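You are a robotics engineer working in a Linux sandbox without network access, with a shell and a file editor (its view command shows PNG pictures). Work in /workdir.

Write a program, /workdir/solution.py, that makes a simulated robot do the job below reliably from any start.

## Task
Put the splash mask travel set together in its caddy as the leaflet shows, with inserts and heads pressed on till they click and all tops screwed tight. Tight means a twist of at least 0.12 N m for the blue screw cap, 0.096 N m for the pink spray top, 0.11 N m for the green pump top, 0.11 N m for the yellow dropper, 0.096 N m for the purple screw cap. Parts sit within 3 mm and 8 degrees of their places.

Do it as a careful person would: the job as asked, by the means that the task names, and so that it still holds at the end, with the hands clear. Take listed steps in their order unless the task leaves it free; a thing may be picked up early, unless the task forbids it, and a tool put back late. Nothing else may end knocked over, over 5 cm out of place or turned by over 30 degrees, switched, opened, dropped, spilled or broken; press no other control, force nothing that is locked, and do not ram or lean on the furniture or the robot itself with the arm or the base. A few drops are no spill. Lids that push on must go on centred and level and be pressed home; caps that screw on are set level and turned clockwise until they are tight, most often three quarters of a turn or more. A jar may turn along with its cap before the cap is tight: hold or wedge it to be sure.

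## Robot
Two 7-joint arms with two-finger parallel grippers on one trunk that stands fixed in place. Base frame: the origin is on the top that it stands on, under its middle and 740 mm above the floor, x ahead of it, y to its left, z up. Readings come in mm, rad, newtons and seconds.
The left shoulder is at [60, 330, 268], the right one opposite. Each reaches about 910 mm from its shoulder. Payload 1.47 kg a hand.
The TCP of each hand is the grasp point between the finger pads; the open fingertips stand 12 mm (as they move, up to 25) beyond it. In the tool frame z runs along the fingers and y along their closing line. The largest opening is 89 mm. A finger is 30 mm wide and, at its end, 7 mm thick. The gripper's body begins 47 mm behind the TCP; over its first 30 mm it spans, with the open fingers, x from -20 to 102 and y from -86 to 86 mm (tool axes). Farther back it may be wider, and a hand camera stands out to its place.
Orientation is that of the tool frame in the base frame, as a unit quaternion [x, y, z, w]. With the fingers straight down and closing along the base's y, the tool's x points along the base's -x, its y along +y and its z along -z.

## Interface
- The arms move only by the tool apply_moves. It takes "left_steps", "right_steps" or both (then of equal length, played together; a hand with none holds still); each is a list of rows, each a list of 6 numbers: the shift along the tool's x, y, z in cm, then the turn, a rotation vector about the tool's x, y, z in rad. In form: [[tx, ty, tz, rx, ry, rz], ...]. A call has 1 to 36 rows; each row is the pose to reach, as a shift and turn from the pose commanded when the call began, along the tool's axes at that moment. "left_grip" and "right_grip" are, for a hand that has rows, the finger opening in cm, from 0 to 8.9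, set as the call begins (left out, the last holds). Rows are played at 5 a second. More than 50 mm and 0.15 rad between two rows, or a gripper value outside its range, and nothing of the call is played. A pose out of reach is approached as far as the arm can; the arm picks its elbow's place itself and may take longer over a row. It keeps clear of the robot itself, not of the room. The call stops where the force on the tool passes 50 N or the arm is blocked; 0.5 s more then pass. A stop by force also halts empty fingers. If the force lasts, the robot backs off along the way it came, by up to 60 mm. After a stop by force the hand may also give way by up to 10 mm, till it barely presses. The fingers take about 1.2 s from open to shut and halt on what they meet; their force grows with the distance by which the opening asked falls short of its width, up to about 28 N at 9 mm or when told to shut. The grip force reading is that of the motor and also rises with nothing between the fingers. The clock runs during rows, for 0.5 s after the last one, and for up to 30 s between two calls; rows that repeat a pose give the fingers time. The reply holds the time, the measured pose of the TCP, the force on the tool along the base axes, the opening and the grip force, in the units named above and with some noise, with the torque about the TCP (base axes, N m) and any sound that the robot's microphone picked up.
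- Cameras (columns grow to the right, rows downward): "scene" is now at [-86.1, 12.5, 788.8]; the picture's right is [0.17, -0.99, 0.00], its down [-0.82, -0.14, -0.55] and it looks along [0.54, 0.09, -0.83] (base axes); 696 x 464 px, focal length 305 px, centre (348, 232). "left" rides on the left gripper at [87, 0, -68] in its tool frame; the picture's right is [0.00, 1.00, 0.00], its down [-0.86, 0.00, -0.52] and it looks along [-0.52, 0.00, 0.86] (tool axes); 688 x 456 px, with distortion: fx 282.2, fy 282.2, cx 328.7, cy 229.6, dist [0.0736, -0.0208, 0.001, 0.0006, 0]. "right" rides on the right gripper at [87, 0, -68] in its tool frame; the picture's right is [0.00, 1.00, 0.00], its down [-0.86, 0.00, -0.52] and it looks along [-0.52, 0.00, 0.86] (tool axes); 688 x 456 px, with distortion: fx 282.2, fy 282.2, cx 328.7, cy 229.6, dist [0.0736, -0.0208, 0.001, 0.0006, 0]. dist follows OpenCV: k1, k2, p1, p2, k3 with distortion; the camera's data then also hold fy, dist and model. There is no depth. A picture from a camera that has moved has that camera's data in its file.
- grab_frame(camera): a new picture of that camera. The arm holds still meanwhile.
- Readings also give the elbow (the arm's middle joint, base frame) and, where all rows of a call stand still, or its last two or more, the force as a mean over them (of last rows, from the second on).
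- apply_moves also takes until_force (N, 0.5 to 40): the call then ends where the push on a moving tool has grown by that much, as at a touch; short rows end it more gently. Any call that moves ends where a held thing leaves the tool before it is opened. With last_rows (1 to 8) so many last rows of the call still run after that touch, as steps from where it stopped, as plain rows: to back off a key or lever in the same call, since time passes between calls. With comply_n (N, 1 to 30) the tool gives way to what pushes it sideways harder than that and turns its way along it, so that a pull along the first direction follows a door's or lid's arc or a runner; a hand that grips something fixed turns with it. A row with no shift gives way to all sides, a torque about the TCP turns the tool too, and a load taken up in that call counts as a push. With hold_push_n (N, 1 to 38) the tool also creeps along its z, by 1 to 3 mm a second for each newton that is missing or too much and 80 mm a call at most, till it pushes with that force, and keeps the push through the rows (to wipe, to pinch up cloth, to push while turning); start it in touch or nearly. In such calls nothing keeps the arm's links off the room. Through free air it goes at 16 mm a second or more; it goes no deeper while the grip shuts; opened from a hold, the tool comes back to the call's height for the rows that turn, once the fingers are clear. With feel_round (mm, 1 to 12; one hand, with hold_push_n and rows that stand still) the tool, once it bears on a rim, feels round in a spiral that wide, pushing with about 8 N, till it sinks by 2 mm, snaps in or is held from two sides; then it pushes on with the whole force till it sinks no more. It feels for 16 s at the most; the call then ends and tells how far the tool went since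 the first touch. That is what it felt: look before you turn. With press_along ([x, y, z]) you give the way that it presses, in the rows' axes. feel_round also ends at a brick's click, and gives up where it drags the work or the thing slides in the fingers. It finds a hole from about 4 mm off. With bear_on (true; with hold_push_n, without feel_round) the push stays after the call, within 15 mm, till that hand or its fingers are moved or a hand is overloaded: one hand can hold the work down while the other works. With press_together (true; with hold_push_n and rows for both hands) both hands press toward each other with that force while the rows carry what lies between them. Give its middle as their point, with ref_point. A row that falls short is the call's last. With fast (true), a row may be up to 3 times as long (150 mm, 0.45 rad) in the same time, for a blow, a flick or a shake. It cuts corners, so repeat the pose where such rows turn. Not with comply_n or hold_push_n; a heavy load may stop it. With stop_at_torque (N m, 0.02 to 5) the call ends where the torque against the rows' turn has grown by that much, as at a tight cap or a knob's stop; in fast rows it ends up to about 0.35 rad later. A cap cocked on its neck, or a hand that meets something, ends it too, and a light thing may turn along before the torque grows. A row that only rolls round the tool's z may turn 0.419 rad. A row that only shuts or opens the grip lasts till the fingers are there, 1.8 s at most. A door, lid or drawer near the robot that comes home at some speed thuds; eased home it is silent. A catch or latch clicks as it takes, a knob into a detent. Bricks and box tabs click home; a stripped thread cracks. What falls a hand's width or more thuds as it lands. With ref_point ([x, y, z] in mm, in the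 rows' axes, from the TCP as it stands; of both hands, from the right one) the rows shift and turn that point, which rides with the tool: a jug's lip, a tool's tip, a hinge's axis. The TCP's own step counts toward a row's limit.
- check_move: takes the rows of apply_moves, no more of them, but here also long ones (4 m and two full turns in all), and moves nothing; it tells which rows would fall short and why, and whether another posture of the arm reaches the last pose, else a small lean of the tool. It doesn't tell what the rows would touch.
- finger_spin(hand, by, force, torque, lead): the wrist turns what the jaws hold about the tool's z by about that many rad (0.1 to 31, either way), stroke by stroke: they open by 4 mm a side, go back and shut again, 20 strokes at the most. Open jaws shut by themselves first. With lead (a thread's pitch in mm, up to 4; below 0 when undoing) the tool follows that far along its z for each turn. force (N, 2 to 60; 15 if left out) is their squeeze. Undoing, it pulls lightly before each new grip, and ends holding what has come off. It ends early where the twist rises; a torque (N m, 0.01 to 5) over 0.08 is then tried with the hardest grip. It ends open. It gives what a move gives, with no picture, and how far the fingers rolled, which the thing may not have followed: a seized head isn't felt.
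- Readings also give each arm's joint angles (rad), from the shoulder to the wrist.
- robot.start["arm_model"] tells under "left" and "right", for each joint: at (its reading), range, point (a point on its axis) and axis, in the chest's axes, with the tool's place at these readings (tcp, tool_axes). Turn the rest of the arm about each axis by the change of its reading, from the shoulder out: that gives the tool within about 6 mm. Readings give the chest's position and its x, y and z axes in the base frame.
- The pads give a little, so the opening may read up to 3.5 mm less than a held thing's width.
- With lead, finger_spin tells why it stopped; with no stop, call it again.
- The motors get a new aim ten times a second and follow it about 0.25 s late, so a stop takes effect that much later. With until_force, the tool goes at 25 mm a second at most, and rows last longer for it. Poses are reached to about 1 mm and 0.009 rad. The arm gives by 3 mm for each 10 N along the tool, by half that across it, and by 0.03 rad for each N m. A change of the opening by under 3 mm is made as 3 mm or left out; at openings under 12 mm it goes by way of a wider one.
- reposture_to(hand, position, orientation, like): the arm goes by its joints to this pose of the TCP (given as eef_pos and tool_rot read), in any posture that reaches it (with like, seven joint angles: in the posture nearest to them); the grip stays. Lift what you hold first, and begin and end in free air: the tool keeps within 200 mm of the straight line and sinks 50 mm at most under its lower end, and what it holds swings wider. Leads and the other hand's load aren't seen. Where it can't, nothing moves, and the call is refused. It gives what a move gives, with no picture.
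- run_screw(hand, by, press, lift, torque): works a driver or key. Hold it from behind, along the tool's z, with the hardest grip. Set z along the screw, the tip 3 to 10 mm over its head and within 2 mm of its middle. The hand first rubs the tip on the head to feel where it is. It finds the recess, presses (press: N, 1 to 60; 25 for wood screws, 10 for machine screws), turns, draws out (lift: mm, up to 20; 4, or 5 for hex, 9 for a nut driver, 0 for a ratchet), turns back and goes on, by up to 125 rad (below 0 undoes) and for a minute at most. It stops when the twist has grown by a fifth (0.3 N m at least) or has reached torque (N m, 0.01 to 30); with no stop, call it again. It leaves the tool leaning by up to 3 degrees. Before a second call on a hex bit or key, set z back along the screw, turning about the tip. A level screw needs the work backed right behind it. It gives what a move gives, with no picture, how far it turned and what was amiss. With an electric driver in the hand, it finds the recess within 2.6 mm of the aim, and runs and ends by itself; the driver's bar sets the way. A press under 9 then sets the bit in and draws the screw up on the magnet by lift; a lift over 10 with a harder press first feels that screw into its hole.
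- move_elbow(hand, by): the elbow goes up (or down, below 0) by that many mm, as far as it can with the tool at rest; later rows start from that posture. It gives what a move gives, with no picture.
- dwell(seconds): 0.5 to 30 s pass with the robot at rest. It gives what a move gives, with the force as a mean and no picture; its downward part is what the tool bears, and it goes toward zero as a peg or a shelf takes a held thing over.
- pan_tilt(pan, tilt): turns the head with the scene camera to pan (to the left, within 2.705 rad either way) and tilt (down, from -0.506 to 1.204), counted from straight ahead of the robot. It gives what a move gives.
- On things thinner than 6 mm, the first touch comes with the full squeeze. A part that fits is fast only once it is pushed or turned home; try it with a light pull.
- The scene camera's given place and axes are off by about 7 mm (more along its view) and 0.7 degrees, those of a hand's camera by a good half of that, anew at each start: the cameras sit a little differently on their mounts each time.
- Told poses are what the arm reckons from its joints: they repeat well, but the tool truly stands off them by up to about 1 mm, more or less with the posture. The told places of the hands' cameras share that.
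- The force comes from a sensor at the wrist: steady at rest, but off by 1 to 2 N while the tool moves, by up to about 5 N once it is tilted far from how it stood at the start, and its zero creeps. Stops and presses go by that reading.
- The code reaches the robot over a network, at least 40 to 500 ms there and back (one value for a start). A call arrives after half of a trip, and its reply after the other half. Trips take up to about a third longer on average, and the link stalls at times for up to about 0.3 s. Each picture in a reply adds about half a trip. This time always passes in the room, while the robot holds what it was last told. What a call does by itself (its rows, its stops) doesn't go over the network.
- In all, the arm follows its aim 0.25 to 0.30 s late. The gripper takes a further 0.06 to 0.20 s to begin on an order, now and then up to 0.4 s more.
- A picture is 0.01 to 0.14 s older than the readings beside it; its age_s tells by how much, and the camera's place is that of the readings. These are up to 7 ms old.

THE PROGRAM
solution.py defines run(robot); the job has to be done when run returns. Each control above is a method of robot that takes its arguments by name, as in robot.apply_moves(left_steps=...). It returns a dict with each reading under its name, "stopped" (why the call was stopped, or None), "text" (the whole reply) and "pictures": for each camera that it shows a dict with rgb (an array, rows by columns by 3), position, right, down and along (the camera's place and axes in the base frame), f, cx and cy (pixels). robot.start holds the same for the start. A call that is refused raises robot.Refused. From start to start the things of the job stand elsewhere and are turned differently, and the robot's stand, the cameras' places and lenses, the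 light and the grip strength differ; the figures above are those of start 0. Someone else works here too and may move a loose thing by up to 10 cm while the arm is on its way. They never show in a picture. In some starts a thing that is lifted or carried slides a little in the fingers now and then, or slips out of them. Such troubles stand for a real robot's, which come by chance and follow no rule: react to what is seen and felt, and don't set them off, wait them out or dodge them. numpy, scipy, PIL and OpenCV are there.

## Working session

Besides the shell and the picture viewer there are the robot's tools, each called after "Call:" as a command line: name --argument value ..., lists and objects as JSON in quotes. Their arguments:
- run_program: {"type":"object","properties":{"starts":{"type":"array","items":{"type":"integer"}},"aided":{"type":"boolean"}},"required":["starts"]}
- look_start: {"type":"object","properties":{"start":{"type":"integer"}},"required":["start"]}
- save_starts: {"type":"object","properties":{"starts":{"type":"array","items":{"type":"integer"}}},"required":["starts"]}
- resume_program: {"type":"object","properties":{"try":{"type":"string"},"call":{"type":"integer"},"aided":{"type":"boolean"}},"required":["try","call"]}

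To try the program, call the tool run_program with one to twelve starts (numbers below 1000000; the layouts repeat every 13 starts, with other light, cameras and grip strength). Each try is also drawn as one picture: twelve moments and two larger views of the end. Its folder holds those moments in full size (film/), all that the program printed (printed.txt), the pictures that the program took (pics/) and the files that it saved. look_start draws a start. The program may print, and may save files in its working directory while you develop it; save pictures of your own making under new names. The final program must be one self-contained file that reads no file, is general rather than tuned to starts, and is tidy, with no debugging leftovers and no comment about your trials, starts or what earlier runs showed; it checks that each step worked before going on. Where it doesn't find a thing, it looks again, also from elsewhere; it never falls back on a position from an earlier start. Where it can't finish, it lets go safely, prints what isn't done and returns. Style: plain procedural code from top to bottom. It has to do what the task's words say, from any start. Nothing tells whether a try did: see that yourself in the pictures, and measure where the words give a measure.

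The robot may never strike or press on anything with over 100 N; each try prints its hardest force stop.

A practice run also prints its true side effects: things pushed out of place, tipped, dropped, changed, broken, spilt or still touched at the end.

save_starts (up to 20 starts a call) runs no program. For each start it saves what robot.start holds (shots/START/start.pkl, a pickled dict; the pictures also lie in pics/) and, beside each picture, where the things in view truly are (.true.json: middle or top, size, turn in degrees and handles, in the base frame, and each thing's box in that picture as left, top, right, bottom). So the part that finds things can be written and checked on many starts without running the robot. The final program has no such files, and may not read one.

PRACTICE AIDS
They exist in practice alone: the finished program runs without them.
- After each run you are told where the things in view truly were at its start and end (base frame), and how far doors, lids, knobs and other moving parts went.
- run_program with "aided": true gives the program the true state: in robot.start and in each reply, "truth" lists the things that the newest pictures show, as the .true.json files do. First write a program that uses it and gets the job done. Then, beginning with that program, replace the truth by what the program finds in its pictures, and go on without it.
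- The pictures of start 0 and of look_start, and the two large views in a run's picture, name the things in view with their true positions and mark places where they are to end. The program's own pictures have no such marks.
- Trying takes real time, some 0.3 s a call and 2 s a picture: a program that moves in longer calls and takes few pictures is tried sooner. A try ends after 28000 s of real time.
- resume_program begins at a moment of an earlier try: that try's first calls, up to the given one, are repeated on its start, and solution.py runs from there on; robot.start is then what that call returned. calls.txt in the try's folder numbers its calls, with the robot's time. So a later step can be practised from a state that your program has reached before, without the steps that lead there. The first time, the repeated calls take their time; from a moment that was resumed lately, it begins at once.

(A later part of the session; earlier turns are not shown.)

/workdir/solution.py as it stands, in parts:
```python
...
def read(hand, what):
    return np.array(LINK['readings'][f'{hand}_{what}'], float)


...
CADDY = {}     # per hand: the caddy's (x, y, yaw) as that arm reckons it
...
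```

```bash
cd /workdir; sed -n 850,1260p solution.py
```

```text
# ---------------------------------------------------------------- choosing a grip

# The fingertips' place and the tool's attitude in the part's frame, the width between the fingers, and what
# the grip is good for: to 'fit' the part, to 'pass' it to the other hand, or only to 'move' it to a free spot.
Grip = namedtuple('Grip', 'tips grasp width use')
DETOUR = {'fit': 0, 'pass': 4, 'move': 14}  # how much more room, in mm, makes each use worth its while
TRIED = []  # the TCP poses at which a grip has failed


def top_grips(part):
    """The grips in which a part can be fitted."""
    return [Grip(Z * part['grip'], down(yaw), part['width'], 'fit')
            for yaw in range(0, 360, {0: 30, 4: 90}.get(part['turns'], 180))]


def low_grips(part):
    """Grips on the lower end of a part, which leave its top free for the other hand."""
    points = surface(part)
    points = points[points[:, 2] < part['hold']]
    middle, grips = np.r_[points[:, :2].mean(0), part['hold']], []
    for roll in range(0, 360, 90 if part['turns'] > 1 else 15):
        for pitch in (68, 90, 112, 180):
            lean = turn(Z * roll) * turn(Y * pitch)
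            tips = middle + lean.apply([{90: 15, 180: 0}.get(pitch, 17), 0, -6 * (pitch < 180)])
            grips += [Grip(tips, lean * down(yaw), np.ptp(points @ lean.apply(Y)), 'pass') for yaw in (0, 180)]
    return grips


def plain_grips(part, attitude):
    """Grips from straight above, wherever the part is narrowest as it lies."""
    points, middle = surface(part), part['body'][0].mean(0)
    grasps = [attitude.inv() * down(yaw) for yaw in range(0, 360, 4)]
    widths = np.array([np.ptp(points @ grasp.apply(Y)) for grasp in grasps])
    steady = (widths < np.minimum(np.roll(widths, 1), np.roll(widths, -1)) + 0.15) & (widths < 74)
    return [Grip(middle + grasp.apply([slide, np.quantile((points - middle) @ grasp.apply(Y), [0, 1]).mean(), 6]),
                 grasp, width, 'move')
            for grasp, width, use in zip(grasps, widths, steady) if use for slide in (0, -10, 10)]


def grip_pose(name, grip, back=0.0):
    """The TCP's pose for a grip on a part, drawn back along the fingers by so much."""
    place, attitude = WHERE[name]
    tool = attitude * grip.grasp
    return place + attitude.apply(grip.tips) - tool.apply(Z) * (fingertip(grip.width) + back), tool


def gripper_boxes(opening):
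    """The gripper as boxes that reach backward: how far behind the fingertips, least x, most x, most |y|."""
    gap = opening / 2
    return ((-1, -15, 15, gap + 8), (18, -15, 15, gap + 11), (34, -17, 17, gap + 20), (44, -19, 19, gap + 34),
            (66, -38, 38, 62), (66, 0, 102, 45))


def clearance(points, position, tool, opening):
    """The sideways room round the gripper as it comes along its fingers to that pose; below 0 if it has none."""
    x, y, z = tool.inv().apply(points - position).T
    return min(np.max([back - x, x - front, np.abs(y) - side], 0)[fingertip(opening) - z > behind].min(initial=99.0)
               for behind, back, front, side in gripper_boxes(opening))


def ease(hand, position, tool):
    """How well a pose from above suits the arm: little turning, and the wrist far from its limits."""
    strain = max(abs(wrist_angle(hand, position, tool)) - 2.3, 0)
    return -abs(yaw_of(tool)) / 200 - abs(wrap(yaw_of(tool) - yaw_of(AIM[hand][1]))) / 500 - 30 * strain


def choose_grip(hand, name):
    """The best grip within reach on a part that is on the table, or None."""
    part, (place, attitude) = PARTS[name], WHERE[name]
    points = np.vstack([obstacles(name), LEAFLET])
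    floor = (place + attitude.apply(surface(part)))[:, 2].min()

    def worth(grip):
        position, tool = grip_pose(name, grip)
        room, lean = clearance(points, position, tool, grip.width + 6), 180 - tilt_of(tool)
        corners = position + tool.apply([(x, y * (grip.width / 2 + 10), 25) for x in (-15, 15) for y in (-1, 1)])
        askew = abs(wrap(tilt_of(grip.grasp), 90)) * (grip.use == 'pass')
        failures = sum(np.linalg.norm(position - at) < 6 and (tool * way.inv()).magnitude() < 0.2 for at, way in TRIED)
        return (min(room, 14) + 3 * min(room, 0) + ease(hand, position, tool) - DETOUR[grip.use] - 8 * failures
                - 2 * max(floor - corners[:, 2].min() - 2, 0) - lean / 10 - max(lean - 35, 0) - askew / 6)

    grips = (top_grips(part) if tilt_of(attitude) < 40 else low_grips(part)) + plain_grips(part, attitude)
    for grip in sorted(grips, key=worth, reverse=True)[:30]:
        position, tool = grip_pose(name, grip)
        if all(posture(hand, spot, tool) is not None for spot in (position, above(position, tool, safe_height()))):
            return grip
    return None


# ---------------------------------------------------------------- picking a part up

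MEETING = np.array([430.0, 0.0, 270.0])  # where one hand passes a part to the other
EMPTY = 1.5  # shut fingers that read a smaller opening hold nothing


def holding(hand, width):
    return abs(read(hand, 'opening') - width) < min(3.5, 0.6 * width)


def locate(views, name, shape, span):
    """Correct a part's pose by the views. Tells whether the last of them shows it within span of where it was."""
    place, attitude = WHERE[name]
    standing = tilt_of(attitude) < 0.01
    attitudes = [attitude] + (upright_attitudes(shape) if standing and span > 10 else [])
    score, place, attitude = best_match(views[-1:], shape, place, attitudes, span)
    if score > STILL_THERE:
        spread = [5, 5, 0, 0, 0, 10 * (shape['turns'] > 0)] if standing else [2, 2, 1, 2, 2, 2]
        WHERE[name] = refine(views, shape, place, attitude, spread)
    return score > STILL_THERE


def close_on(hand, name, grip, views):
    """Come up to a part along the fingers, look at it from close by and grip it. Gives the grip as it came out."""
    part = PARTS[name]
    clear = ((grip.tips - surface(part)) @ grip.grasp.apply(Z)).max() + 3
    opening = grip.width + np.clip(12 + 2 * clearance(obstacles(name), *grip_pose(name, grip), grip.width + 14), 6, 14)
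    set_opening(hand, grip.width + 14)
    if advance(hand, grip_pose(name, grip, clear + 5)[0]) > 2:
        return None
    views = views + [look(hand)]
    if tilt_of(WHERE[name][1]) > 0.01:  # the fingers may hide a lying part, so it need not show
        locate(views, name, whole(part), 3)
    elif name == 'spatula':
        locate(views, name, RACK_SLOT, 7.5)
    elif not locate(views, name, part, 1.5):
        return None
    move(hand, *grip_pose(name, grip, clear), opening=opening)
    target, tool = grip_pose(name, grip)
    if advance(hand, target) > (2.5 if grip.use == 'fit' else 7):
        return None
    unload(hand)
    set_opening(hand, 0)
    if not holding(hand, grip.width):
        set_opening(hand, opening)
        return None
    return grip._replace(tips=grip.tips - grip.grasp.apply(Z) * ((target - pose(hand)[0]) @ tool.apply(Z)))


def pick(hand, name):
    """Look at a part from above, take it and lift it. Gives the grip on it, or None."""
    part, (place, attitude), grip = PARTS[name], WHERE[name], choose_grip(hand, name)
    if not grip:
        return None
    tool = down(yaw_of(grip_pose(name, grip)[1]) + 180)
    position = np.r_[place[:2], safe_height()] - tool.apply(CAMERA_AHEAD * X)
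    if not travel(hand, np.maximum(position, [LEAFLET_FOOT - 20, -np.inf, 0]), tool):
        travel(hand, np.r_[place[:2], safe_height()], tool)
    if read(hand, 'opening') < part['width'] + 30:
        set_opening(hand, part['width'] + 36)
    views = [look(hand)]
    if tilt_of(attitude) < 0.01:
        grip = locate(views, name, part, 18) and choose_grip(hand, name)
    if not grip:
        return None
    position, tool = grip_pose(name, grip)
    if not travel(hand, above(position, tool, safe_height()), tool):
        return None
    grip = close_on(hand, name, grip, views)
    if not grip:
        TRIED.append((position, tool))
    move(hand, above(*AIM[hand], safe_height(name if grip else None)))
    return grip


def choose_take(taker, name, grip):
    """The top grip for a part that the other hand holds out: clear of that hand, and across it where that fits."""
    position, tool = pose(OTHER[taker])
    boxes = [np.mgrid[back:front:9j, -side:side:9j, -behind - 15:25 - behind:3j].reshape(3, -1).T
             for behind, back, front, side in gripper_boxes(grip.width)[2:]]
    points = position + tool.apply(np.vstack(boxes))
    square = abs(wrap(tilt_of(grip.grasp), 90)) < 1

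    def worth(take):
        place, attitude = grip_pose(name, take)
        across, angles = abs(attitude.apply(X) @ tool.apply(Y)), posture(taker, place, attitude)
        strain = 9 if angles is None else max(abs(angles[6]) - 2.3, 0)
        room = clearance(points, place, attitude, take.width + 14)
        return min(room, 5) + (2 if square else -2) * across - 10 * strain

    return max(top_grips(PARTS[name]), key=worth)


def hand_over(giver, name, grip):
    """Hold a fallen part out for the other hand to take by its top. Gives the hand that then has it, and its grip."""
    taker, part, side = OTHER[giver], PARTS[name], SIDE[giver]
    # Both hands lean toward each other by the same angle.
    tools = [turn(-X * side * (180 - tilt_of(grip.grasp)) / 2) * down(side * yaw) for yaw in (-90, 90)]
    tool = min(tools, key=lambda tool: round(side * (tool * grip.grasp.inv()).apply(Z)[1], 2))
    if not (holding(giver, grip.width) and carry(giver, MEETING + Y * side * 20, tool) and holding(giver, grip.width)):
        return giver, grip
    position, tool = pose(giver)
    attitude = tool * grip.grasp.inv()
    WHERE[name] = position + tool.apply(Z) * fingertip(grip.width) - attitude.apply(grip.tips), attitude
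    take = choose_take(taker, name, grip)
    position, tool = grip_pose(name, take, surface(part)[:, 2].max() - part['grip'] + 80)
    if not travel(taker, position - tool.apply(40 * X), tool):
        return giver, grip
    views = [look(taker)]
    move(taker, position)
    locate(views, name, whole(part), 4.5)
    take = close_on(taker, name, take, views)
    keeper, empty = (taker, giver) if take else (giver, taker)
    set_opening(empty, read(empty, 'opening') + 16)
    back_off(empty, 100)
    park(empty)
    travel(keeper, MEETING, down(180))
    return keeper, take or grip


def let_go(hand, width):
    """Open the fingers and rise: narrowly and slowly round a thin part, so that they keep it from tipping."""
    unload(hand)
    set_opening(hand, width + min(width, 8))
    move(hand, above(*AIM[hand], safe_height()), step=min(width, 40))


def free_spot(hand, name):
    """The place on that hand's side of the mat that is farthest from everything."""
    places = np.arange(-70, 71, 20)[:, None] + 1j * SIDE[hand] * np.arange(140, 301, 20)
    taken = obstacles(name)[:, :2]
    return max(on_caddy(CADDY[hand], places.ravel(), MAT_TOP),
               key=lambda spot: np.linalg.norm(taken - spot[:2], axis=1).min())


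def put_down(hand, name, position, tool):
    """Set a held part down gently."""
    carry(hand, above(position, tool, safe_height(name)), tool)
    advance(hand, above(position, tool, MAT_TOP + 25))
    let_go(hand, read(hand, 'opening'))


# ---------------------------------------------------------------- fitting a part

# Sideways steps with which to feel for a mouth, as complex numbers in the tool's x and y.
# The fingers centre a part along y only, so the steps go farther along x.
NUDGES = [radius * np.exp(2j * np.pi * (step + radius) / count)
          for radius, count in ((1.2, 5), (2.4, 9)) for step in range(count)] + [4, -4, 6, -6]
# Per way of fitting: how far above its seat a part first bears, and how much higher still it counts as in.
PROUD, SLACK = {'stand': 0, 'press': 2, 'screw': 4}, {'stand': 16, 'press': 3.3, 'screw': 6}


def seated(hand, name):
    """A part's place and attitude once it is fitted."""
    part, caddy = PARTS[name], CADDY[hand]
    return on_caddy(caddy, complex(*part['spot']), float(part['seat'])), turn(Z * (caddy[2] + part.get('heading', 0)))


def fitting_tool(hand, name, grip):
    """The hand's attitude for fitting a part: wound up for a screw top, else with room to spare."""
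    part, (place, attitude) = PARTS[name], seated(hand, name)
    position = place + tcp_over(part)
    if part['how'] == 'screw':
        return down(180 + np.degrees(2.6 - SIDE[hand] * bearing(hand, position)))
    yaw = yaw_of(attitude) + (yaw_of(grip.grasp) + 180 if part['turns'] else 0)
    tools, points = [down(yaw + spin) for spin in range(0, 360, 360 // (part['turns'] or 4))], obstacles(name)
    return max(tools, key=lambda tool: np.clip(clearance(points, position, tool, part['width'] + 8), 0, 4)
               + ease(hand, position, tool))


def lower(hand, part, target):
    """Bring the held part down until the TCP is at target, feeling round where it is caught on the way.

    Tells whether it got there.
    """
    slack, nudges, middle = SLACK[part['how']], list(NUDGES), target
    gently = part['how'] == 'screw' or part is PARTS['spatula']  # a hard touch would tilt these in the fingers
    move(hand, np.r_[target[:2], part['mouth'] + part['hang'] + slack + 4] + tcp_over(part))
    left = advance(hand, target - 3 * Z, gently) - 3
    while left > slack and nudges and holding(hand, part['width']):
        nudge = nudges.pop(0)
        target = middle + AIM[hand][1].apply([nudge.real, nudge.imag, 0])
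        rise(hand, target[2] + left + 2.5)
        move(hand, target + Z * (left + 2.5))
        before, left = left, advance(hand, target - 3 * Z, gently) - 3
        if left < before - 4:
            nudges, middle = list(NUDGES), target
    return left <= slack and holding(hand, part['width'])


def press_home(hand, name):
    """Press the held part on till it clicks; with the shut fingertips, if it needs more than the grip passes on."""
    press(hand, 15)
    if not LINK['clicked']:
        part, (place, attitude) = PARTS[name], seated(hand, name)
        top = place + attitude.apply(np.r_[part['body'][0][:, :2].mean(0), surface(part)[:, 2].max()])
        set_opening(hand, part['width'] + 8)
        rise(hand, top[2] + 35)
        set_opening(hand, 0)
        move(hand, top + 35 * Z)
        advance(hand, top + fingertip(0) * Z)
        for push in (22, 29, 36):
            if not LINK['clicked']:
                press(hand, push)
        back_off(hand, 5)
    return LINK['clicked']


def screw_tight(hand, part):
    """Turn the top clockwise, stroke by stroke, until it holds well over the twist asked for."""
    turned, stroke, near, preload = 0.0, 0.0, 0, 1.5
    idle, (axis, tool) = read(hand, 'torque')[2], AIM[hand]
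    while turned < 17 and holding(hand, part['width']):
        if stroke > 5.1:
            height = pose(hand)[0][2]
            move(hand, np.r_[AIM[hand][0][:2], height])
            set_opening(hand, part['width'] + 8)
            play(hand, [[0, 0, 0, 0, 0, -stroke * (i + 1) / 14] for i in range(14)])
            move(hand, np.r_[axis[:2], height], tool)
            set_opening(hand, 0)
            stroke = 0.0
        before = pose(hand)[1]
        if near:
            reply = play(hand, [[0, 0, 0.002, 0, 0, 0.05]] * 2)
        else:
            count = int(min(13, np.ceil((5.2 - stroke) / 0.2), max(1, (8.7 - turned) // 0.2) if turned < 8.5 else 13))
            angles = np.arange(1, count + 1) * (0.2 if turned < 8.5 else 0.1)
            rows = [[0, 0, (preload + angle * 2.7 / 6.28) / 10, 0, 0, angle] for angle in angles]
            reply, preload = play(hand, rows, stop_at_torque=0.08), 0.0
        done = (before.inv() * pose(hand)[1]).as_rotvec()[2]
        turned, stroke = turned + done, stroke + done
        twist = read(hand, 'torque')[2] - idle
        if near and twist > 1.45 * part['tight']:
            if turned < 5:  # tight too soon, so it sits askew: undo it
                play(hand, [[0, 0, -0.2 * share, 0, 0, -stroke * share] for share in np.arange(1, 27) / 26])
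            return turned >= 5
        near = 5 if reply['stopped'] and not near else (near if twist > 0.05 else max(near - 1, 0))
    return False


def fit_part(hand, name, grip):
    """Carry the held part to its place, fit it and let go. Tells whether it is fitted; if not, the hand stays shut."""
    part = PARTS[name]
    goal, width = seated(hand, name)[0], part['width']
    over_goal = np.r_[goal[:2], safe_height(name)], fitting_tool(hand, name, grip)
    if not (holding(hand, width) and carry(hand, *over_goal) and holding(hand, width)):
        return False
    LINK['clicked'] = False
    target = goal + tcp_over(part) + Z * (6 if name == 'pink hood' else PROUD[part['how']])
    placed = lower(hand, part, target)
    if part['how'] != 'stand' and read(hand, 'opening') < EMPTY:  # it slipped out right over its place
        let_go(hand, width + 6)
        placed = advance(hand, target) < 2.5
        set_opening(hand, 0)
    fitted = placed and holding(hand, width)
    if fitted and part['how'] != 'stand':
        fitted = press_home(hand, name) if part['how'] == 'press' else screw_tight(hand, part)
    if fitted:
        WHERE[name] = seated(hand, name)
        let_go(hand, width)
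    else:
        rise(hand, safe_height(name))
    return fitted


def stands_there(hand, name):
    """Whether pictures show the part where it was let go. A spatula that has tipped in its slot is stood up."""
    part, (place, attitude) = PARTS[name], WHERE[name]
    for _ in range(4):
        seen = locate([look(hand)], name, part, 6)
        lean = abs((WHERE[name][0] - place) @ attitude.apply(Y))
        WHERE[name] = place, attitude
        if not (seen and name == 'spatula' and lean > 3.5):
            break
        set_opening(hand, part['width'] + 20)
        advance(hand, place + tcp_over(part) + 7 * Z)
        set_opening(hand, 0)
        let_go(hand, part['width'])
    if seen and name == 'spatula':  # from the end of its slot, it looks much the same lying as standing
        move(hand, AIM[hand][0] + attitude.apply(70 * Y))
        seen = best_match([look(hand)], part, place, [attitude], 4.5)[0] > STILL_THERE
    return seen


def do_part(name):
    """Put one part in its place, finding it anew whenever a step fails. Tells whether it is there."""
    part = PARTS[name]
    for _ in range(12):
        if not (name in WHERE or look_again(name, (380, 520)) or look_again(name, (320, 450, 570))):
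            return False
        place, attitude = WHERE[name]
        hand = nearer_hand(place)
        if part['how'] == 'stand' and tilt_of(attitude) < 8 and np.linalg.norm(place - seated(hand, name)[0]) < 5:
            return True
        park(OTHER[hand])
        grip = pick(hand, name)
        if grip:
            came_from = grip_pose(name, grip) if grip.use == 'fit' else None
            if grip.use == 'pass':
                hand, grip = hand_over(hand, name, grip)
            if grip.use == 'fit' and fit_part(hand, name, grip):
                if part['how'] != 'stand' or stands_there(hand, name):
                    return True
            elif read(hand, 'opening') > EMPTY:
                put_down(hand, name, *(came_from or (free_spot(hand, name), down(180))))
        del WHERE[name]
    return False


def run(robot):
    LINK.update(robot=robot, readings=robot.start, clicked=False)
    AIM.update({hand: pose(hand) for hand in SIDE})
    to_do = list(PARTS)
    if find_everything():
        while to_do and do_part(to_do[0]):
            to_do.pop(0)
    for hand in SIDE:
        park(hand)
    print('Not done: ' + ', '.join(to_do) if to_do else 'The travel set is put together.')
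```

```bash
cd /workdir; python3 - <<'E'
import ast, re, numpy as np, importlib.util
src=open('solution.py').read()
t=ast.parse(src)
names=[n.name for n in t.body if isinstance(n,ast.FunctionDef)]
for n in t.body:
    if isinstance(n,ast.Assign):
        for x in ast.walk(n.targets[0]):
            if isinstance(x,ast.Name): names.append(x.id)
print('unused:',[n for n in names if len(re.findall(r'\b'+n+r'\b',src))<2])
print('open/file/truth:',re.findall(r'open\(|truth|pickle|imwrite|np\.save|pan_tilt',src))
spec=importlib.util.spec_from_file_location('s','solution.py'); s=importlib.util.module_from_spec(spec); spec.loader.exec_module(s)
s.CADDY['left']=np.array([443,40,0.])
c=np.array([[700,0,14],[400,200,14],[450,-520,14],[380,-200,22.]])
print(sorted(c[:16],key=s.off_mat)[:4], sorted(np.zeros((0,3))[:16],key=s.off_mat)[:4])
E
cp solution.py /tmp/solution_036.py; rm -rf /tmp/src_036; cp -r src /tmp/src_036
```

```text
unused: ['run']
open/file/truth: []
[array([400., 200.,  14.]), array([ 380., -200.,   22.]), array([700.,   0.,  14.]), array([ 450., -520.,   14.])] []
```

Call:
run_program --starts '[300,301,302,303,304,305,306,307,308,309,310,311]' --aided false

```text
start 300: the program ran to its end; ended at 1003 s after 512 calls; force stops 0; side effects: none; picture: runs/036_start300/film.png
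truly, at the start (base frame, mm): blue travel bottle middle [503.0, -250.0, 54.0], turned 90.0 degrees; pink travel bottle middle [383.0, -380.0, 51.0], turned 90.0 degrees; green travel bottle middle [503.0, -320.0, 51.0], turned 90.0 degrees; yellow travel bottle middle [383.0, -240.0, 41.0], turned 90.0 degrees; purple travel bottle middle [383.0, -310.0, 41.0], turned 90.0 degrees; small funnel middle [341.0, 282.0, 69.0], turned 90.0 degrees; cream spatula middle [407.0, 282.0, 84.0], turned 90.0 degrees; blue flow reducer middle [405.0, 122.0, 64.0], turned 90.0 degrees; yellow dropper wiper middle [405.0, 174.0, 64.0], turned 90.0 degrees; purple ball insert middle [405.0, 226.0, 67.0], turned 90.0 degrees; blue screw cap middle [508.0, 110.0, 22.0], turned 90.0 degrees; pink spray top middle [341.0, 122.0, 60.0], turned 90.0 degrees; green pump top middle [341.0, 174.0, 58.0], turned 90.0 degrees; yellow dropper middle [341.0, 226.0, 73.0], turned 90.0 degrees; purple screw cap middle [508.0, 170.0, 25.0], turned 90.0 degrees; pink spray hood middle [508.0, 230.0, 21.0], turned 90.0 degrees
truly, at the end (base frame, mm): blue travel bottle middle [412.0, -135.0, 62.0], turned 88.0 degrees; pink travel bottle middle [412.0, -73.0, 59.0], turned 89.0 degrees; green travel bottle middle [412.0, -11.0, 59.0], turned 88.0 degrees; yellow travel bottle middle [474.0, -135.0, 49.0], turned 88.0 degrees; purple travel bottle middle [474.0, -73.0, 49.0], turned 88.0 degrees; small funnel middle [475.0, -11.0, 45.0], turned 90.0 degrees; cream spatula middle [444.0, 31.0, 60.0], turned 0.0 degrees; blue screw cap middle [412.0, -135.0, 108.0], turned 11.0 degrees; pink spray top middle [412.0, -73.0, 84.0], turned 17.0 degrees; green pump top middle [412.0, -11.0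, 82.0], turned 83.0 degrees; yellow dropper middle [474.0, -135.0, 78.0], turned 73.0 degrees; purple screw cap middle [474.0, -73.0, 85.0], turned 17.0 degrees; pink spray hood middle [412.0, -73.0, 120.0], turned 91.0 degrees; white pump head middle [419.0, -11.0, 123.0], turned 90.0 degrees; travel caddy middle [443.0, -60.0, 24.0], turned 90.0 degrees; travel set board middle [433.0, -60.0, 32.0], turned 90.0 degrees
The travel set is put together.

start 301: the program ran to its end; ended at 829 s after 479 calls; force stops 0; side effects: none; picture: runs/036_start301/film.png
truly, at the start (base frame, mm): blue travel bottle middle [503.0, -150.0, 54.0], turned 90.0 degrees; pink travel bottle middle [383.0, -280.0, 51.0], turned 90.0 degrees; green travel bottle middle [503.0, -220.0, 51.0], turned 90.0 degrees; yellow travel bottle middle [383.0, -140.0, 41.0], turned 90.0 degrees; purple travel bottle middle [383.0, -210.0, 41.0], turned 90.0 degrees; small funnel middle [341.0, 382.0, 69.0], turned 90.0 degrees; cream spatula middle [407.0, 382.0, 84.0], turned 90.0 degrees; blue flow reducer middle [405.0, 222.0, 64.0], turned 90.0 degrees; yellow dropper wiper middle [405.0, 274.0, 64.0], turned 90.0 degrees; purple ball insert middle [405.0, 326.0, 67.0], turned 90.0 degrees; blue screw cap middle [508.0, 210.0, 22.0], turned 90.0 degrees; pink spray top middle [341.0, 222.0, 60.0], turned 90.0 degrees; green pump top middle [341.0, 274.0, 58.0], turned 90.0 degrees; yellow dropper middle [341.0, 326.0, 73.0], turned 90.0 degrees; purple screw cap middle [508.0, 270.0, 25.0], turned 90.0 degrees; pink spray hood middle [508.0, 330.0, 21.0], turned 90.0 degrees
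truly, at the end (base frame, mm): blue travel bottle middle [412.0, -35.0, 62.0], turned 88.0 degrees; pink travel bottle middle [412.0, 27.0, 59.0], turned 88.0 degrees; green travel bottle middle [412.0, 89.0, 59.0], turned 89.0 degrees; yellow travel bottle middle [474.0, -35.0, 49.0], turned 88.0 degrees; purple travel bottle middle [474.0, 27.0, 49.0], turned 88.0 degrees; small funnel middle [474.0, 89.0, 45.0], turned 90.0 degrees; cream spatula middle [444.0, 131.0, 60.0], turned -180.0 degrees; blue screw cap middle [412.0, -35.0, 108.0], turned 17.0 degrees; pink spray top middle [412.0, 27.0, 84.0], turned 27.0 degrees; green pump top middle [412.0, 89.0, 82.0], turned 92.0 degrees; yellow dropper middle [474.0, -35.0, 78.0], turned 86.0 degrees; purple screw cap middle [474.0, 27.0, 85.0], turned 25.0 degrees; pink spray hood middle [412.0, 27.0, 120.0], turned 90.0 degrees; white pump head middle [419.0, 89.0, 123.0], turned 92.0 degrees; travel set board middle [433.0, 40.0, 32.0], turned 90.0 degrees; travel caddy middle [443.0, 40.0, 24.0], turned 90.0 degrees
The travel set is put together.

start 302: the program ran to its end; ended at 828 s after 454 calls; force stops 0; side effects: none; picture: runs/036_start302/film.png
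truly, at the start (base frame, mm): blue travel bottle middle [503.0, -150.0, 54.0], turned 90.0 degrees; pink travel bottle middle [383.0, -280.0, 51.0], turned 90.0 degrees; green travel bottle middle [503.0, -220.0, 51.0], turned 90.0 degrees; yellow travel bottle middle [383.0, -140.0, 41.0], turned 90.0 degrees; purple travel bottle middle [383.0, -210.0, 41.0], turned 90.0 degrees; small funnel middle [341.0, 382.0, 69.0], turned 90.0 degrees; cream spatula middle [407.0, 382.0, 84.0], turned 90.0 degrees; blue flow reducer middle [405.0, 222.0, 64.0], turned 90.0 degrees; yellow dropper wiper middle [405.0, 274.0, 64.0], turned 90.0 degrees; purple ball insert middle [405.0, 326.0, 67.0], turned 90.0 degrees; blue screw cap middle [508.0, 210.0, 22.0], turned 90.0 degrees; pink spray top middle [341.0, 222.0, 60.0], turned 90.0 degrees; green pump top middle [341.0, 274.0, 58.0], turned 90.0 degrees; yellow dropper middle [341.0, 326.0, 73.0], turned 90.0 degrees; purple screw cap middle [508.0, 270.0, 25.0], turned 90.0 degrees; pink spray hood middle [508.0, 330.0, 21.0], turned 90.0 degrees
truly, at the end (base frame, mm): blue travel bottle middle [411.0, -35.0, 62.0], turned 88.0 degrees; pink travel bottle middle [412.0, 27.0, 59.0], turned 89.0 degrees; green travel bottle middle [412.0, 89.0, 59.0], turned 88.0 degrees; yellow travel bottle middle [473.0, -36.0, 49.0], turned 88.0 degrees; purple travel bottle middle [474.0, 27.0, 49.0], turned 88.0 degrees; small funnel middle [474.0, 89.0, 45.0], turned 89.0 degrees; cream spatula middle [444.0, 130.0, 60.0], turned 0.0 degrees; blue screw cap middle [411.0, -35.0, 108.0], turned 19.0 degrees; pink spray top middle [412.0, 27.0, 84.0], turned 24.0 degrees; green pump top middle [412.0, 89.0, 82.0],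 turned -31.0 degrees; yellow dropper middle [473.0, -36.0, 78.0], turned 86.0 degrees; purple screw cap middle [474.0, 27.0, 85.0], turned 32.0 degrees; pink spray hood middle [412.0, 27.0, 120.0], turned 90.0 degrees; white pump head middle [419.0, 89.0, 123.0], turned 90.0 degrees; travel set board middle [433.0, 40.0, 32.0], turned 90.0 degrees; travel caddy middle [443.0, 40.0, 24.0], turned 90.0 degrees
The travel set is put together.

start 303: the program ran to its end; ended at 757 s after 432 calls; force stops 0; side effects: none; picture: runs/036_start303/film.png
truly, at the start (base frame, mm): blue travel bottle middle [503.0, -150.0, 54.0], turned 90.0 degrees; pink travel bottle middle [383.0, -280.0, 51.0], turned 90.0 degrees; green travel bottle middle [503.0, -220.0, 51.0], turned 90.0 degrees; yellow travel bottle middle [383.0, -140.0, 41.0], turned 90.0 degrees; purple travel bottle middle [383.0, -210.0, 41.0], turned 90.0 degrees; small funnel middle [341.0, 382.0, 69.0], turned 90.0 degrees; cream spatula middle [407.0, 382.0, 84.0], turned 90.0 degrees; blue flow reducer middle [405.0, 222.0, 64.0], turned 90.0 degrees; yellow dropper wiper middle [405.0, 274.0, 64.0], turned 90.0 degrees; purple ball insert middle [405.0, 326.0, 67.0], turned 90.0 degrees; blue screw cap middle [508.0, 210.0, 22.0], turned 90.0 degrees; pink spray top middle [341.0, 222.0, 60.0], turned 90.0 degrees; green pump top middle [341.0, 274.0, 58.0], turned 90.0 degrees; yellow dropper middle [341.0, 326.0, 73.0], turned 90.0 degrees; purple screw cap middle [508.0, 270.0, 25.0], turned 90.0 degrees; pink spray hood middle [508.0, 330.0, 21.0], turned 90.0 degrees
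truly, at the end (base frame, mm): blue travel bottle middle [412.0, -35.0, 62.0], turned 88.0 degrees; pink travel bottle middle [412.0, 27.0, 59.0], turned 89.0 degrees; green travel bottle middle [412.0, 89.0, 59.0], turned 89.0 degrees; yellow travel bottle middle [474.0, -35.0, 49.0], turned 88.0 degrees; purple travel bottle middle [474.0, 27.0, 49.0], turned 88.0 degrees; small funnel middle [474.0, 89.0, 45.0], turned 90.0 degrees; cream spatula middle [443.0, 132.0, 60.0], turned 0.0 degrees; blue screw cap middle [412.0, -35.0, 108.0], turned 18.0 degrees; pink spray top middle [412.0, 27.0, 84.0], turned 28.0 degrees; green pump top middle [412.0, 89.0, 82.0], turned 124.0 degrees; yellow dropper middle [474.0, -35.0, 78.0], turned 82.0 degrees; purple screw cap middle [474.0, 27.0, 85.0], turned 29.0 degrees; pink spray hood middle [412.0, 27.0, 120.0], turned 90.0 degrees; white pump head middle [419.0, 89.0, 123.0], turned 90.0 degrees; travel set board middle [433.0, 40.0, 32.0], turned 90.0 degrees; travel caddy middle [443.0, 40.0, 24.0], turned 90.0 degrees
The travel set is put together.

start 304: the program ran to its end; ended at 885 s after 437 calls; force stops 0; side effects: none; picture: runs/036_start304/film.png
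truly, at the start (base frame, mm): blue travel bottle middle [503.0, -150.0, 54.0], turned 90.0 degrees; pink travel bottle middle [383.0, -280.0, 51.0], turned 90.0 degrees; green travel bottle middle [503.0, -220.0, 51.0], turned 90.0 degrees; yellow travel bottle middle [383.0, -140.0, 41.0], turned 90.0 degrees; purple travel bottle middle [383.0, -210.0, 41.0], turned 90.0 degrees; small funnel middle [341.0, 382.0, 69.0], turned 90.0 degrees; cream spatula middle [407.0, 382.0, 84.0], turned 90.0 degrees; blue flow reducer middle [405.0, 222.0, 64.0], turned 90.0 degrees; yellow dropper wiper middle [405.0, 274.0, 64.0], turned 90.0 degrees; purple ball insert middle [405.0, 326.0, 67.0], turned 90.0 degrees; blue screw cap middle [508.0, 210.0, 22.0], turned 90.0 degrees; pink spray top middle [341.0, 222.0, 60.0], turned 90.0 degrees; green pump top middle [341.0, 274.0, 58.0], turned 90.0 degrees; yellow dropper middle [341.0, 326.0, 73.0], turned 90.0 degrees; purple screw cap middle [508.0, 270.0, 25.0], turned 90.0 degrees; pink spray hood middle [508.0, 330.0, 21.0], turned 90.0 degrees
truly, at the end (base frame, mm): blue travel bottle middle [411.0, -35.0, 62.0], turned 87.0 degrees; pink travel bottle middle [412.0, 27.0, 59.0], turned 89.0 degrees; green travel bottle middle [412.0, 89.0, 59.0], turned 88.0 degrees; yellow travel bottle middle [473.0, -35.0, 49.0], turned 87.0 degrees; purple travel bottle middle [474.0, 27.0, 49.0], turned 88.0 degrees; small funnel middle [474.0, 89.0, 45.0], turned 89.0 degrees; cream spatula middle [444.0, 130.0, 60.0], turned 0.0 degrees; blue screw cap middle [411.0, -35.0, 108.0], turned 19.0 degrees; pink spray top middle [412.0, 27.0, 84.0], turned 27.0 degrees; green pump top middle [412.0, 89.0, 82.0],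 turned -26.0 degrees; yellow dropper middle [473.0, -35.0, 78.0], turned 81.0 degrees; purple screw cap middle [474.0, 27.0, 85.0], turned 29.0 degrees; pink spray hood middle [412.0, 27.0, 120.0], turned 90.0 degrees; white pump head middle [419.0, 89.0, 123.0], turned 90.0 degrees; travel set board middle [433.0, 40.0, 32.0], turned 90.0 degrees; travel caddy middle [443.0, 40.0, 24.0], turned 90.0 degrees
The travel set is put together.

start 305: the program ran to its end; ended at 713 s after 426 calls; force stops 0; side effects: none; picture: runs/036_start305/film.png
truly, at the start (base frame, mm): blue travel bottle middle [503.0, -150.0, 54.0], turned 90.0 degrees; pink travel bottle middle [383.0, -280.0, 51.0], turned 90.0 degrees; green travel bottle middle [503.0, -220.0, 51.0], turned 90.0 degrees; yellow travel bottle middle [383.0, -140.0, 41.0], turned 90.0 degrees; purple travel bottle middle [383.0, -210.0, 41.0], turned 90.0 degrees; small funnel middle [341.0, 382.0, 69.0], turned 90.0 degrees; cream spatula middle [407.0, 382.0, 84.0], turned 90.0 degrees; blue flow reducer middle [405.0, 222.0, 64.0], turned 90.0 degrees; yellow dropper wiper middle [405.0, 274.0, 64.0], turned 90.0 degrees; purple ball insert middle [405.0, 326.0, 67.0], turned 90.0 degrees; blue screw cap middle [508.0, 210.0, 22.0], turned 90.0 degrees; pink spray top middle [341.0, 222.0, 60.0], turned 90.0 degrees; green pump top middle [341.0, 274.0, 58.0], turned 90.0 degrees; yellow dropper middle [341.0, 326.0, 73.0], turned 90.0 degrees; purple screw cap middle [508.0, 270.0, 25.0], turned 90.0 degrees; pink spray hood middle [508.0, 330.0, 21.0], turned 90.0 degrees
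truly, at the end (base frame, mm): blue travel bottle middle [412.0, -35.0, 62.0], turned 88.0 degrees; pink travel bottle middle [412.0, 27.0, 59.0], turned 88.0 degrees; green travel bottle middle [412.0, 89.0, 59.0], turned 89.0 degrees; yellow travel bottle middle [474.0, -35.0, 49.0], turned 88.0 degrees; purple travel bottle middle [474.0, 27.0, 49.0], turned 88.0 degrees; small funnel middle [474.0, 90.0, 45.0], turned 99.0 degrees; cream spatula middle [444.0, 132.0, 60.0], turned 180.0 degrees; blue screw cap middle [412.0, -35.0, 108.0], turned 15.0 degrees; pink spray top middle [412.0, 27.0, 84.0], turned 26.0 degrees; green pump top middle [412.0, 89.0, 82.0], turned 90.0 degrees; yellow dropper middle [474.0, -35.0, 78.0], turned 82.0 degrees; purple screw cap middle [474.0, 27.0, 85.0], turned 29.0 degrees; pink spray hood middle [412.0, 27.0, 120.0], turned 90.0 degrees; white pump head middle [418.0, 89.0, 123.0], turned 91.0 degrees; travel set board middle [433.0, 40.0, 32.0], turned 90.0 degrees; travel caddy middle [443.0, 40.0, 24.0], turned 90.0 degrees
The travel set is put together.

start 306: the program ran to its end; ended at 792 s after 474 calls; force stops 0; side effects: none; picture: runs/036_start306/film.png
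truly, at the start (base frame, mm): blue travel bottle middle [503.0, -250.0, 54.0], turned 90.0 degrees; pink travel bottle middle [383.0, -380.0, 51.0], turned 90.0 degrees; green travel bottle middle [503.0, -320.0, 51.0], turned 90.0 degrees; yellow travel bottle middle [383.0, -240.0, 41.0], turned 90.0 degrees; purple travel bottle middle [383.0, -310.0, 41.0], turned 90.0 degrees; small funnel middle [341.0, 282.0, 69.0], turned 90.0 degrees; cream spatula middle [407.0, 282.0, 84.0], turned 90.0 degrees; blue flow reducer middle [405.0, 122.0, 64.0], turned 90.0 degrees; yellow dropper wiper middle [405.0, 174.0, 64.0], turned 90.0 degrees; purple ball insert middle [405.0, 226.0, 67.0], turned 90.0 degrees; blue screw cap middle [508.0, 110.0, 22.0], turned 90.0 degrees; pink spray top middle [341.0, 122.0, 60.0], turned 90.0 degrees; green pump top middle [341.0, 174.0, 58.0], turned 90.0 degrees; yellow dropper middle [341.0, 226.0, 73.0], turned 90.0 degrees; purple screw cap middle [508.0, 170.0, 25.0], turned 90.0 degrees; pink spray hood middle [508.0, 230.0, 21.0], turned 90.0 degrees
truly, at the end (base frame, mm): blue travel bottle middle [412.0, -135.0, 62.0], turned 88.0 degrees; pink travel bottle middle [412.0, -74.0, 59.0], turned 89.0 degrees; green travel bottle middle [412.0, -11.0, 59.0], turned 88.0 degrees; yellow travel bottle middle [474.0, -135.0, 49.0], turned 89.0 degrees; purple travel bottle middle [474.0, -73.0, 49.0], turned 88.0 degrees; small funnel middle [474.0, -12.0, 45.0], turned 90.0 degrees; cream spatula middle [443.0, 30.0, 60.0], turned 0.0 degrees; blue screw cap middle [412.0, -135.0, 108.0], turned 10.0 degrees; pink spray top middle [412.0, -74.0, 84.0], turned 16.0 degrees; green pump top middle [412.0, -11.0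, 82.0], turned -41.0 degrees; yellow dropper middle [474.0, -135.0, 78.0], turned 65.0 degrees; purple screw cap middle [474.0, -73.0, 85.0], turned 21.0 degrees; pink spray hood middle [412.0, -74.0, 120.0], turned 90.0 degrees; white pump head middle [419.0, -12.0, 123.0], turned 89.0 degrees; travel caddy middle [443.0, -61.0, 24.0], turned 90.0 degrees; travel set board middle [433.0, -60.0, 32.0], turned 90.0 degrees
The travel set is put together.

start 307: the program ran to its end; ended at 857 s after 485 calls; force stops 0; side effects: none; picture: runs/036_start307/film.png
truly, at the start (base frame, mm): blue travel bottle middle [503.0, -150.0, 54.0], turned 90.0 degrees; pink travel bottle middle [383.0, -280.0, 51.0], turned 90.0 degrees; green travel bottle middle [503.0, -220.0, 51.0], turned 90.0 degrees; yellow travel bottle middle [383.0, -140.0, 41.0], turned 90.0 degrees; purple travel bottle middle [383.0, -210.0, 41.0], turned 90.0 degrees; small funnel middle [341.0, 382.0, 69.0], turned 90.0 degrees; cream spatula middle [407.0, 382.0, 84.0], turned 90.0 degrees; blue flow reducer middle [405.0, 222.0, 64.0], turned 90.0 degrees; yellow dropper wiper middle [405.0, 274.0, 64.0], turned 90.0 degrees; purple ball insert middle [405.0, 326.0, 67.0], turned 90.0 degrees; blue screw cap middle [508.0, 210.0, 22.0], turned 90.0 degrees; pink spray top middle [341.0, 222.0, 60.0], turned 90.0 degrees; green pump top middle [341.0, 274.0, 58.0], turned 90.0 degrees; yellow dropper middle [341.0, 326.0, 73.0], turned 90.0 degrees; purple screw cap middle [508.0, 270.0, 25.0], turned 90.0 degrees; pink spray hood middle [508.0, 330.0, 21.0], turned 90.0 degrees
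truly, at the end (base frame, mm): blue travel bottle middle [412.0, -35.0, 62.0], turned 88.0 degrees; pink travel bottle middle [412.0, 26.0, 59.0], turned 89.0 degrees; green travel bottle middle [412.0, 88.0, 59.0], turned 88.0 degrees; yellow travel bottle middle [473.0, -35.0, 49.0], turned 91.0 degrees; purple travel bottle middle [474.0, 26.0, 49.0], turned 88.0 degrees; small funnel middle [473.0, 89.0, 45.0], turned 90.0 degrees; cream spatula middle [443.0, 130.0, 60.0], turned 180.0 degrees; blue screw cap middle [412.0, -35.0, 108.0], turned 15.0 degrees; pink spray top middle [412.0, 26.0, 84.0], turned 25.0 degrees; green pump top middle [412.0, 88.0, 82.0], turned 120.0 degrees; yellow dropper middle [473.0, -35.0, 78.0], turned 87.0 degrees; purple screw cap middle [474.0, 26.0, 85.0], turned 30.0 degrees; pink spray hood middle [412.0, 26.0, 120.0], turned 90.0 degrees; white pump head middle [418.0, 88.0, 123.0], turned 90.0 degrees; travel set board middle [433.0, 40.0, 32.0], turned 90.0 degrees; travel caddy middle [443.0, 40.0, 24.0], turned 90.0 degrees
The travel set is put together.

start 308: the program ran to its end; ended at 766 s after 473 calls; force stops 0; side effects: none; picture: runs/036_start308/film.png
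truly, at the start (base frame, mm): blue travel bottle middle [503.0, -250.0, 54.0], turned 90.0 degrees; pink travel bottle middle [383.0, -380.0, 51.0], turned 90.0 degrees; green travel bottle middle [503.0, -320.0, 51.0], turned 90.0 degrees; yellow travel bottle middle [383.0, -240.0, 41.0], turned 90.0 degrees; purple travel bottle middle [383.0, -310.0, 41.0], turned 90.0 degrees; small funnel middle [341.0, 282.0, 69.0], turned 90.0 degrees; cream spatula middle [407.0, 282.0, 84.0], turned 90.0 degrees; blue flow reducer middle [405.0, 122.0, 64.0], turned 90.0 degrees; yellow dropper wiper middle [405.0, 174.0, 64.0], turned 90.0 degrees; purple ball insert middle [405.0, 226.0, 67.0], turned 90.0 degrees; blue screw cap middle [508.0, 110.0, 22.0], turned 90.0 degrees; pink spray top middle [341.0, 122.0, 60.0], turned 90.0 degrees; green pump top middle [341.0, 174.0, 58.0], turned 90.0 degrees; yellow dropper middle [341.0, 226.0, 73.0], turned 90.0 degrees; purple screw cap middle [508.0, 170.0, 25.0], turned 90.0 degrees; pink spray hood middle [508.0, 230.0, 21.0], turned 90.0 degrees
truly, at the end (base frame, mm): blue travel bottle middle [412.0, -135.0, 62.0], turned 88.0 degrees; pink travel bottle middle [412.0, -73.0, 59.0], turned 89.0 degrees; green travel bottle middle [411.0, -11.0, 59.0], turned 90.0 degrees; yellow travel bottle middle [473.0, -135.0, 49.0], turned 88.0 degrees; purple travel bottle middle [474.0, -73.0, 49.0], turned 88.0 degrees; small funnel middle [474.0, -11.0, 45.0], turned 77.0 degrees; cream spatula middle [442.0, 32.0, 60.0], turned 0.0 degrees; blue screw cap middle [412.0, -135.0, 108.0], turned 12.0 degrees; pink spray top middle [412.0, -73.0, 84.0], turned 18.0 degrees; green pump top middle [411.0, -11.0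, 82.0], turned -38.0 degrees; yellow dropper middle [473.0, -135.0, 78.0], turned 73.0 degrees; purple screw cap middle [474.0, -73.0, 85.0], turned 20.0 degrees; pink spray hood middle [412.0, -73.0, 120.0], turned 90.0 degrees; white pump head middle [418.0, -11.0, 123.0], turned 92.0 degrees; travel caddy middle [443.0, -60.0, 24.0], turned 90.0 degrees; travel set board middle [433.0, -60.0, 32.0], turned 90.0 degrees
The travel set is put together.

start 309: the program ran to its end; ended at 918 s after 510 calls; force stops 0; side effects: none; picture: runs/036_start309/film.png
truly, at the start (base frame, mm): blue travel bottle middle [503.0, -150.0, 54.0], turned 90.0 degrees; pink travel bottle middle [383.0, -280.0, 51.0], turned 90.0 degrees; green travel bottle middle [503.0, -220.0, 51.0], turned 90.0 degrees; yellow travel bottle middle [383.0, -140.0, 41.0], turned 90.0 degrees; purple travel bottle middle [383.0, -210.0, 41.0], turned 90.0 degrees; small funnel middle [341.0, 382.0, 69.0], turned 90.0 degrees; cream spatula middle [407.0, 382.0, 84.0], turned 90.0 degrees; blue flow reducer middle [405.0, 222.0, 64.0], turned 90.0 degrees; yellow dropper wiper middle [405.0, 274.0, 64.0], turned 90.0 degrees; purple ball insert middle [405.0, 326.0, 67.0], turned 90.0 degrees; blue screw cap middle [508.0, 210.0, 22.0], turned 90.0 degrees; pink spray top middle [341.0, 222.0, 60.0], turned 90.0 degrees; green pump top middle [341.0, 274.0, 58.0], turned 90.0 degrees; yellow dropper middle [341.0, 326.0, 73.0], turned 90.0 degrees; purple screw cap middle [508.0, 270.0, 25.0], turned 90.0 degrees; pink spray hood middle [508.0, 330.0, 21.0], turned 90.0 degrees
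truly, at the end (base frame, mm): blue travel bottle middle [412.0, -35.0, 62.0], turned 88.0 degrees; pink travel bottle middle [412.0, 27.0, 59.0], turned 88.0 degrees; green travel bottle middle [412.0, 89.0, 59.0], turned 89.0 degrees; yellow travel bottle middle [474.0, -35.0, 49.0], turned 88.0 degrees; purple travel bottle middle [474.0, 27.0, 49.0], turned 88.0 degrees; small funnel middle [474.0, 89.0, 45.0], turned 90.0 degrees; cream spatula middle [444.0, 131.0, 60.0], turned 0.0 degrees; blue screw cap middle [412.0, -35.0, 108.0], turned 15.0 degrees; pink spray top middle [412.0, 27.0, 84.0], turned 26.0 degrees; green pump top middle [412.0, 89.0, 82.0], turned 87.0 degrees; yellow dropper middle [474.0, -35.0, 78.0], turned 81.0 degrees; purple screw cap middle [474.0, 27.0, 85.0], turned 29.0 degrees; pink spray hood middle [412.0, 27.0, 120.0], turned 70.0 degrees; white pump head middle [419.0, 89.0, 123.0], turned 91.0 degrees; travel set board middle [433.0, 40.0, 32.0], turned 90.0 degrees; travel caddy middle [443.0, 40.0, 24.0], turned 90.0 degrees
The travel set is put together.

start 310: the program ran to its end; ended at 886 s after 435 calls; force stops 0; side effects: none; picture: runs/036_start310/film.png
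truly, at the start (base frame, mm): blue travel bottle middle [503.0, -150.0, 54.0], turned 90.0 degrees; pink travel bottle middle [383.0, -280.0, 51.0], turned 90.0 degrees; green travel bottle middle [503.0, -220.0, 51.0], turned 90.0 degrees; yellow travel bottle middle [383.0, -140.0, 41.0], turned 90.0 degrees; purple travel bottle middle [383.0, -210.0, 41.0], turned 90.0 degrees; small funnel middle [341.0, 382.0, 69.0], turned 90.0 degrees; cream spatula middle [407.0, 382.0, 84.0], turned 90.0 degrees; blue flow reducer middle [405.0, 222.0, 64.0], turned 90.0 degrees; yellow dropper wiper middle [405.0, 274.0, 64.0], turned 90.0 degrees; purple ball insert middle [405.0, 326.0, 67.0], turned 90.0 degrees; blue screw cap middle [508.0, 210.0, 22.0], turned 90.0 degrees; pink spray top middle [341.0, 222.0, 60.0], turned 90.0 degrees; green pump top middle [341.0, 274.0, 58.0], turned 90.0 degrees; yellow dropper middle [341.0, 326.0, 73.0], turned 90.0 degrees; purple screw cap middle [508.0, 270.0, 25.0], turned 90.0 degrees; pink spray hood middle [508.0, 330.0, 21.0], turned 90.0 degrees
truly, at the end (base frame, mm): blue travel bottle middle [411.0, -35.0, 62.0], turned 87.0 degrees; pink travel bottle middle [412.0, 27.0, 59.0], turned 88.0 degrees; green travel bottle middle [411.0, 89.0, 59.0], turned 89.0 degrees; yellow travel bottle middle [473.0, -35.0, 49.0], turned 88.0 degrees; purple travel bottle middle [474.0, 27.0, 49.0], turned 88.0 degrees; small funnel middle [474.0, 89.0, 45.0], turned 90.0 degrees; cream spatula middle [442.0, 131.0, 60.0], turned 0.0 degrees; blue screw cap middle [411.0, -35.0, 108.0], turned 17.0 degrees; pink spray top middle [412.0, 27.0, 84.0], turned 16.0 degrees; green pump top middle [411.0, 89.0, 82.0],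 turned -27.0 degrees; yellow dropper middle [473.0, -35.0, 78.0], turned 84.0 degrees; purple screw cap middle [474.0, 27.0, 85.0], turned 30.0 degrees; pink spray hood middle [412.0, 27.0, 120.0], turned 90.0 degrees; white pump head middle [418.0, 89.0, 123.0], turned 92.0 degrees; travel set board middle [433.0, 40.0, 32.0], turned 90.0 degrees; travel caddy middle [443.0, 40.0, 24.0], turned 90.0 degrees
The travel set is put together.

start 311: the program ran to its end; ended at 815 s after 480 calls; force stops 0; side effects: none; picture: runs/036_start311/film.png
truly, at the start (base frame, mm): blue travel bottle middle [503.0, -150.0, 54.0], turned 90.0 degrees; pink travel bottle middle [383.0, -280.0, 51.0], turned 90.0 degrees; green travel bottle middle [503.0, -220.0, 51.0], turned 90.0 degrees; yellow travel bottle middle [383.0, -140.0, 41.0], turned 90.0 degrees; purple travel bottle middle [383.0, -210.0, 41.0], turned 90.0 degrees; small funnel middle [341.0, 382.0, 69.0], turned 90.0 degrees; cream spatula middle [407.0, 382.0, 84.0], turned 90.0 degrees; blue flow reducer middle [405.0, 222.0, 64.0], turned 90.0 degrees; yellow dropper wiper middle [405.0, 274.0, 64.0], turned 90.0 degrees; purple ball insert middle [405.0, 326.0, 67.0], turned 90.0 degrees; blue screw cap middle [508.0, 210.0, 22.0], turned 90.0 degrees; pink spray top middle [341.0, 222.0, 60.0], turned 90.0 degrees; green pump top middle [341.0, 274.0, 58.0], turned 90.0 degrees; yellow dropper middle [341.0, 326.0, 73.0], turned 90.0 degrees; purple screw cap middle [508.0, 270.0, 25.0], turned 90.0 degrees; pink spray hood middle [508.0, 330.0, 21.0], turned 90.0 degrees
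truly, at the end (base frame, mm): blue travel bottle middle [412.0, -35.0, 62.0], turned 88.0 degrees; pink travel bottle middle [412.0, 27.0, 59.0], turned 89.0 degrees; green travel bottle middle [412.0, 89.0, 59.0], turned 89.0 degrees; yellow travel bottle middle [474.0, -35.0, 49.0], turned 88.0 degrees; purple travel bottle middle [474.0, 27.0, 49.0], turned 88.0 degrees; small funnel middle [474.0, 89.0, 45.0], turned 90.0 degrees; cream spatula middle [443.0, 131.0, 60.0], turned -180.0 degrees; blue screw cap middle [412.0, -35.0, 108.0], turned 16.0 degrees; pink spray top middle [412.0, 27.0, 84.0], turned 24.0 degrees; green pump top middle [412.0, 89.0, 82.0], turned 89.0 degrees; yellow dropper middle [474.0, -35.0, 78.0], turned 80.0 degrees; purple screw cap middle [474.0, 27.0, 85.0], turned 29.0 degrees; pink spray hood middle [412.0, 27.0, 120.0], turned 90.0 degrees; white pump head middle [418.0, 89.0, 123.0], turned 90.0 degrees; travel set board middle [433.0, 40.0, 32.0], turned 90.0 degrees; travel caddy middle [443.0, 40.0, 24.0], turned 90.0 degrees
The travel set is put together.
```

```bash
cd /workdir; ls runs/036_start300 | head; sed -n 1,12p runs/036_start300/calls.txt | cut -c1-250; cat dev/calls.py; cat runs/036_start300/printed.txt; grep -il thud runs/036_start3*/*.txt
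```

```text
calls.txt
film
film.png
pics
printed.txt
solution.py
1 1.0 s apply_moves
2 5.2 s reposture_to
3 6.3 s apply_moves
4 10.4 s reposture_to
5 12.9 s reposture_to
6 13.3 s grab_frame
7 15.8 s reposture_to
8 16.1 s grab_frame
9 17.8 s reposture_to
10 18.2 s grab_frame
11 19.7 s reposture_to
12 22.3 s reposture_to
import sys
L=[l.split() for l in open(sys.argv[1]+'/calls.txt')]
s=''.join({'apply_moves':'a','reposture_to':'R','grab_frame':'g','finger_spin':'S','dwell':'d','check_move':'c','move_elbow':'e'}.get(l[3],'?') for l in L if len(l)>3)
print('\n'.join(f'{i+1:4d} '+s[i:i+100] for i in range(0,len(s),100)))
import os
p=sorted((f for f in os.listdir(sys.argv[1]+'/pics') if f.endswith('.png')),key=lambda f:int(f.split('_')[0]))[3:]
g=[i+1 for i,c in enumerate(s) if c=='g']
print(len(p),len(g))
print(' '.join(f"{c}:{f[:-4].replace('_left','L').replace('_right','R')}" for c,f in zip(g,p) if c>int(sys.argv[2])))
The travel set is put together.
```

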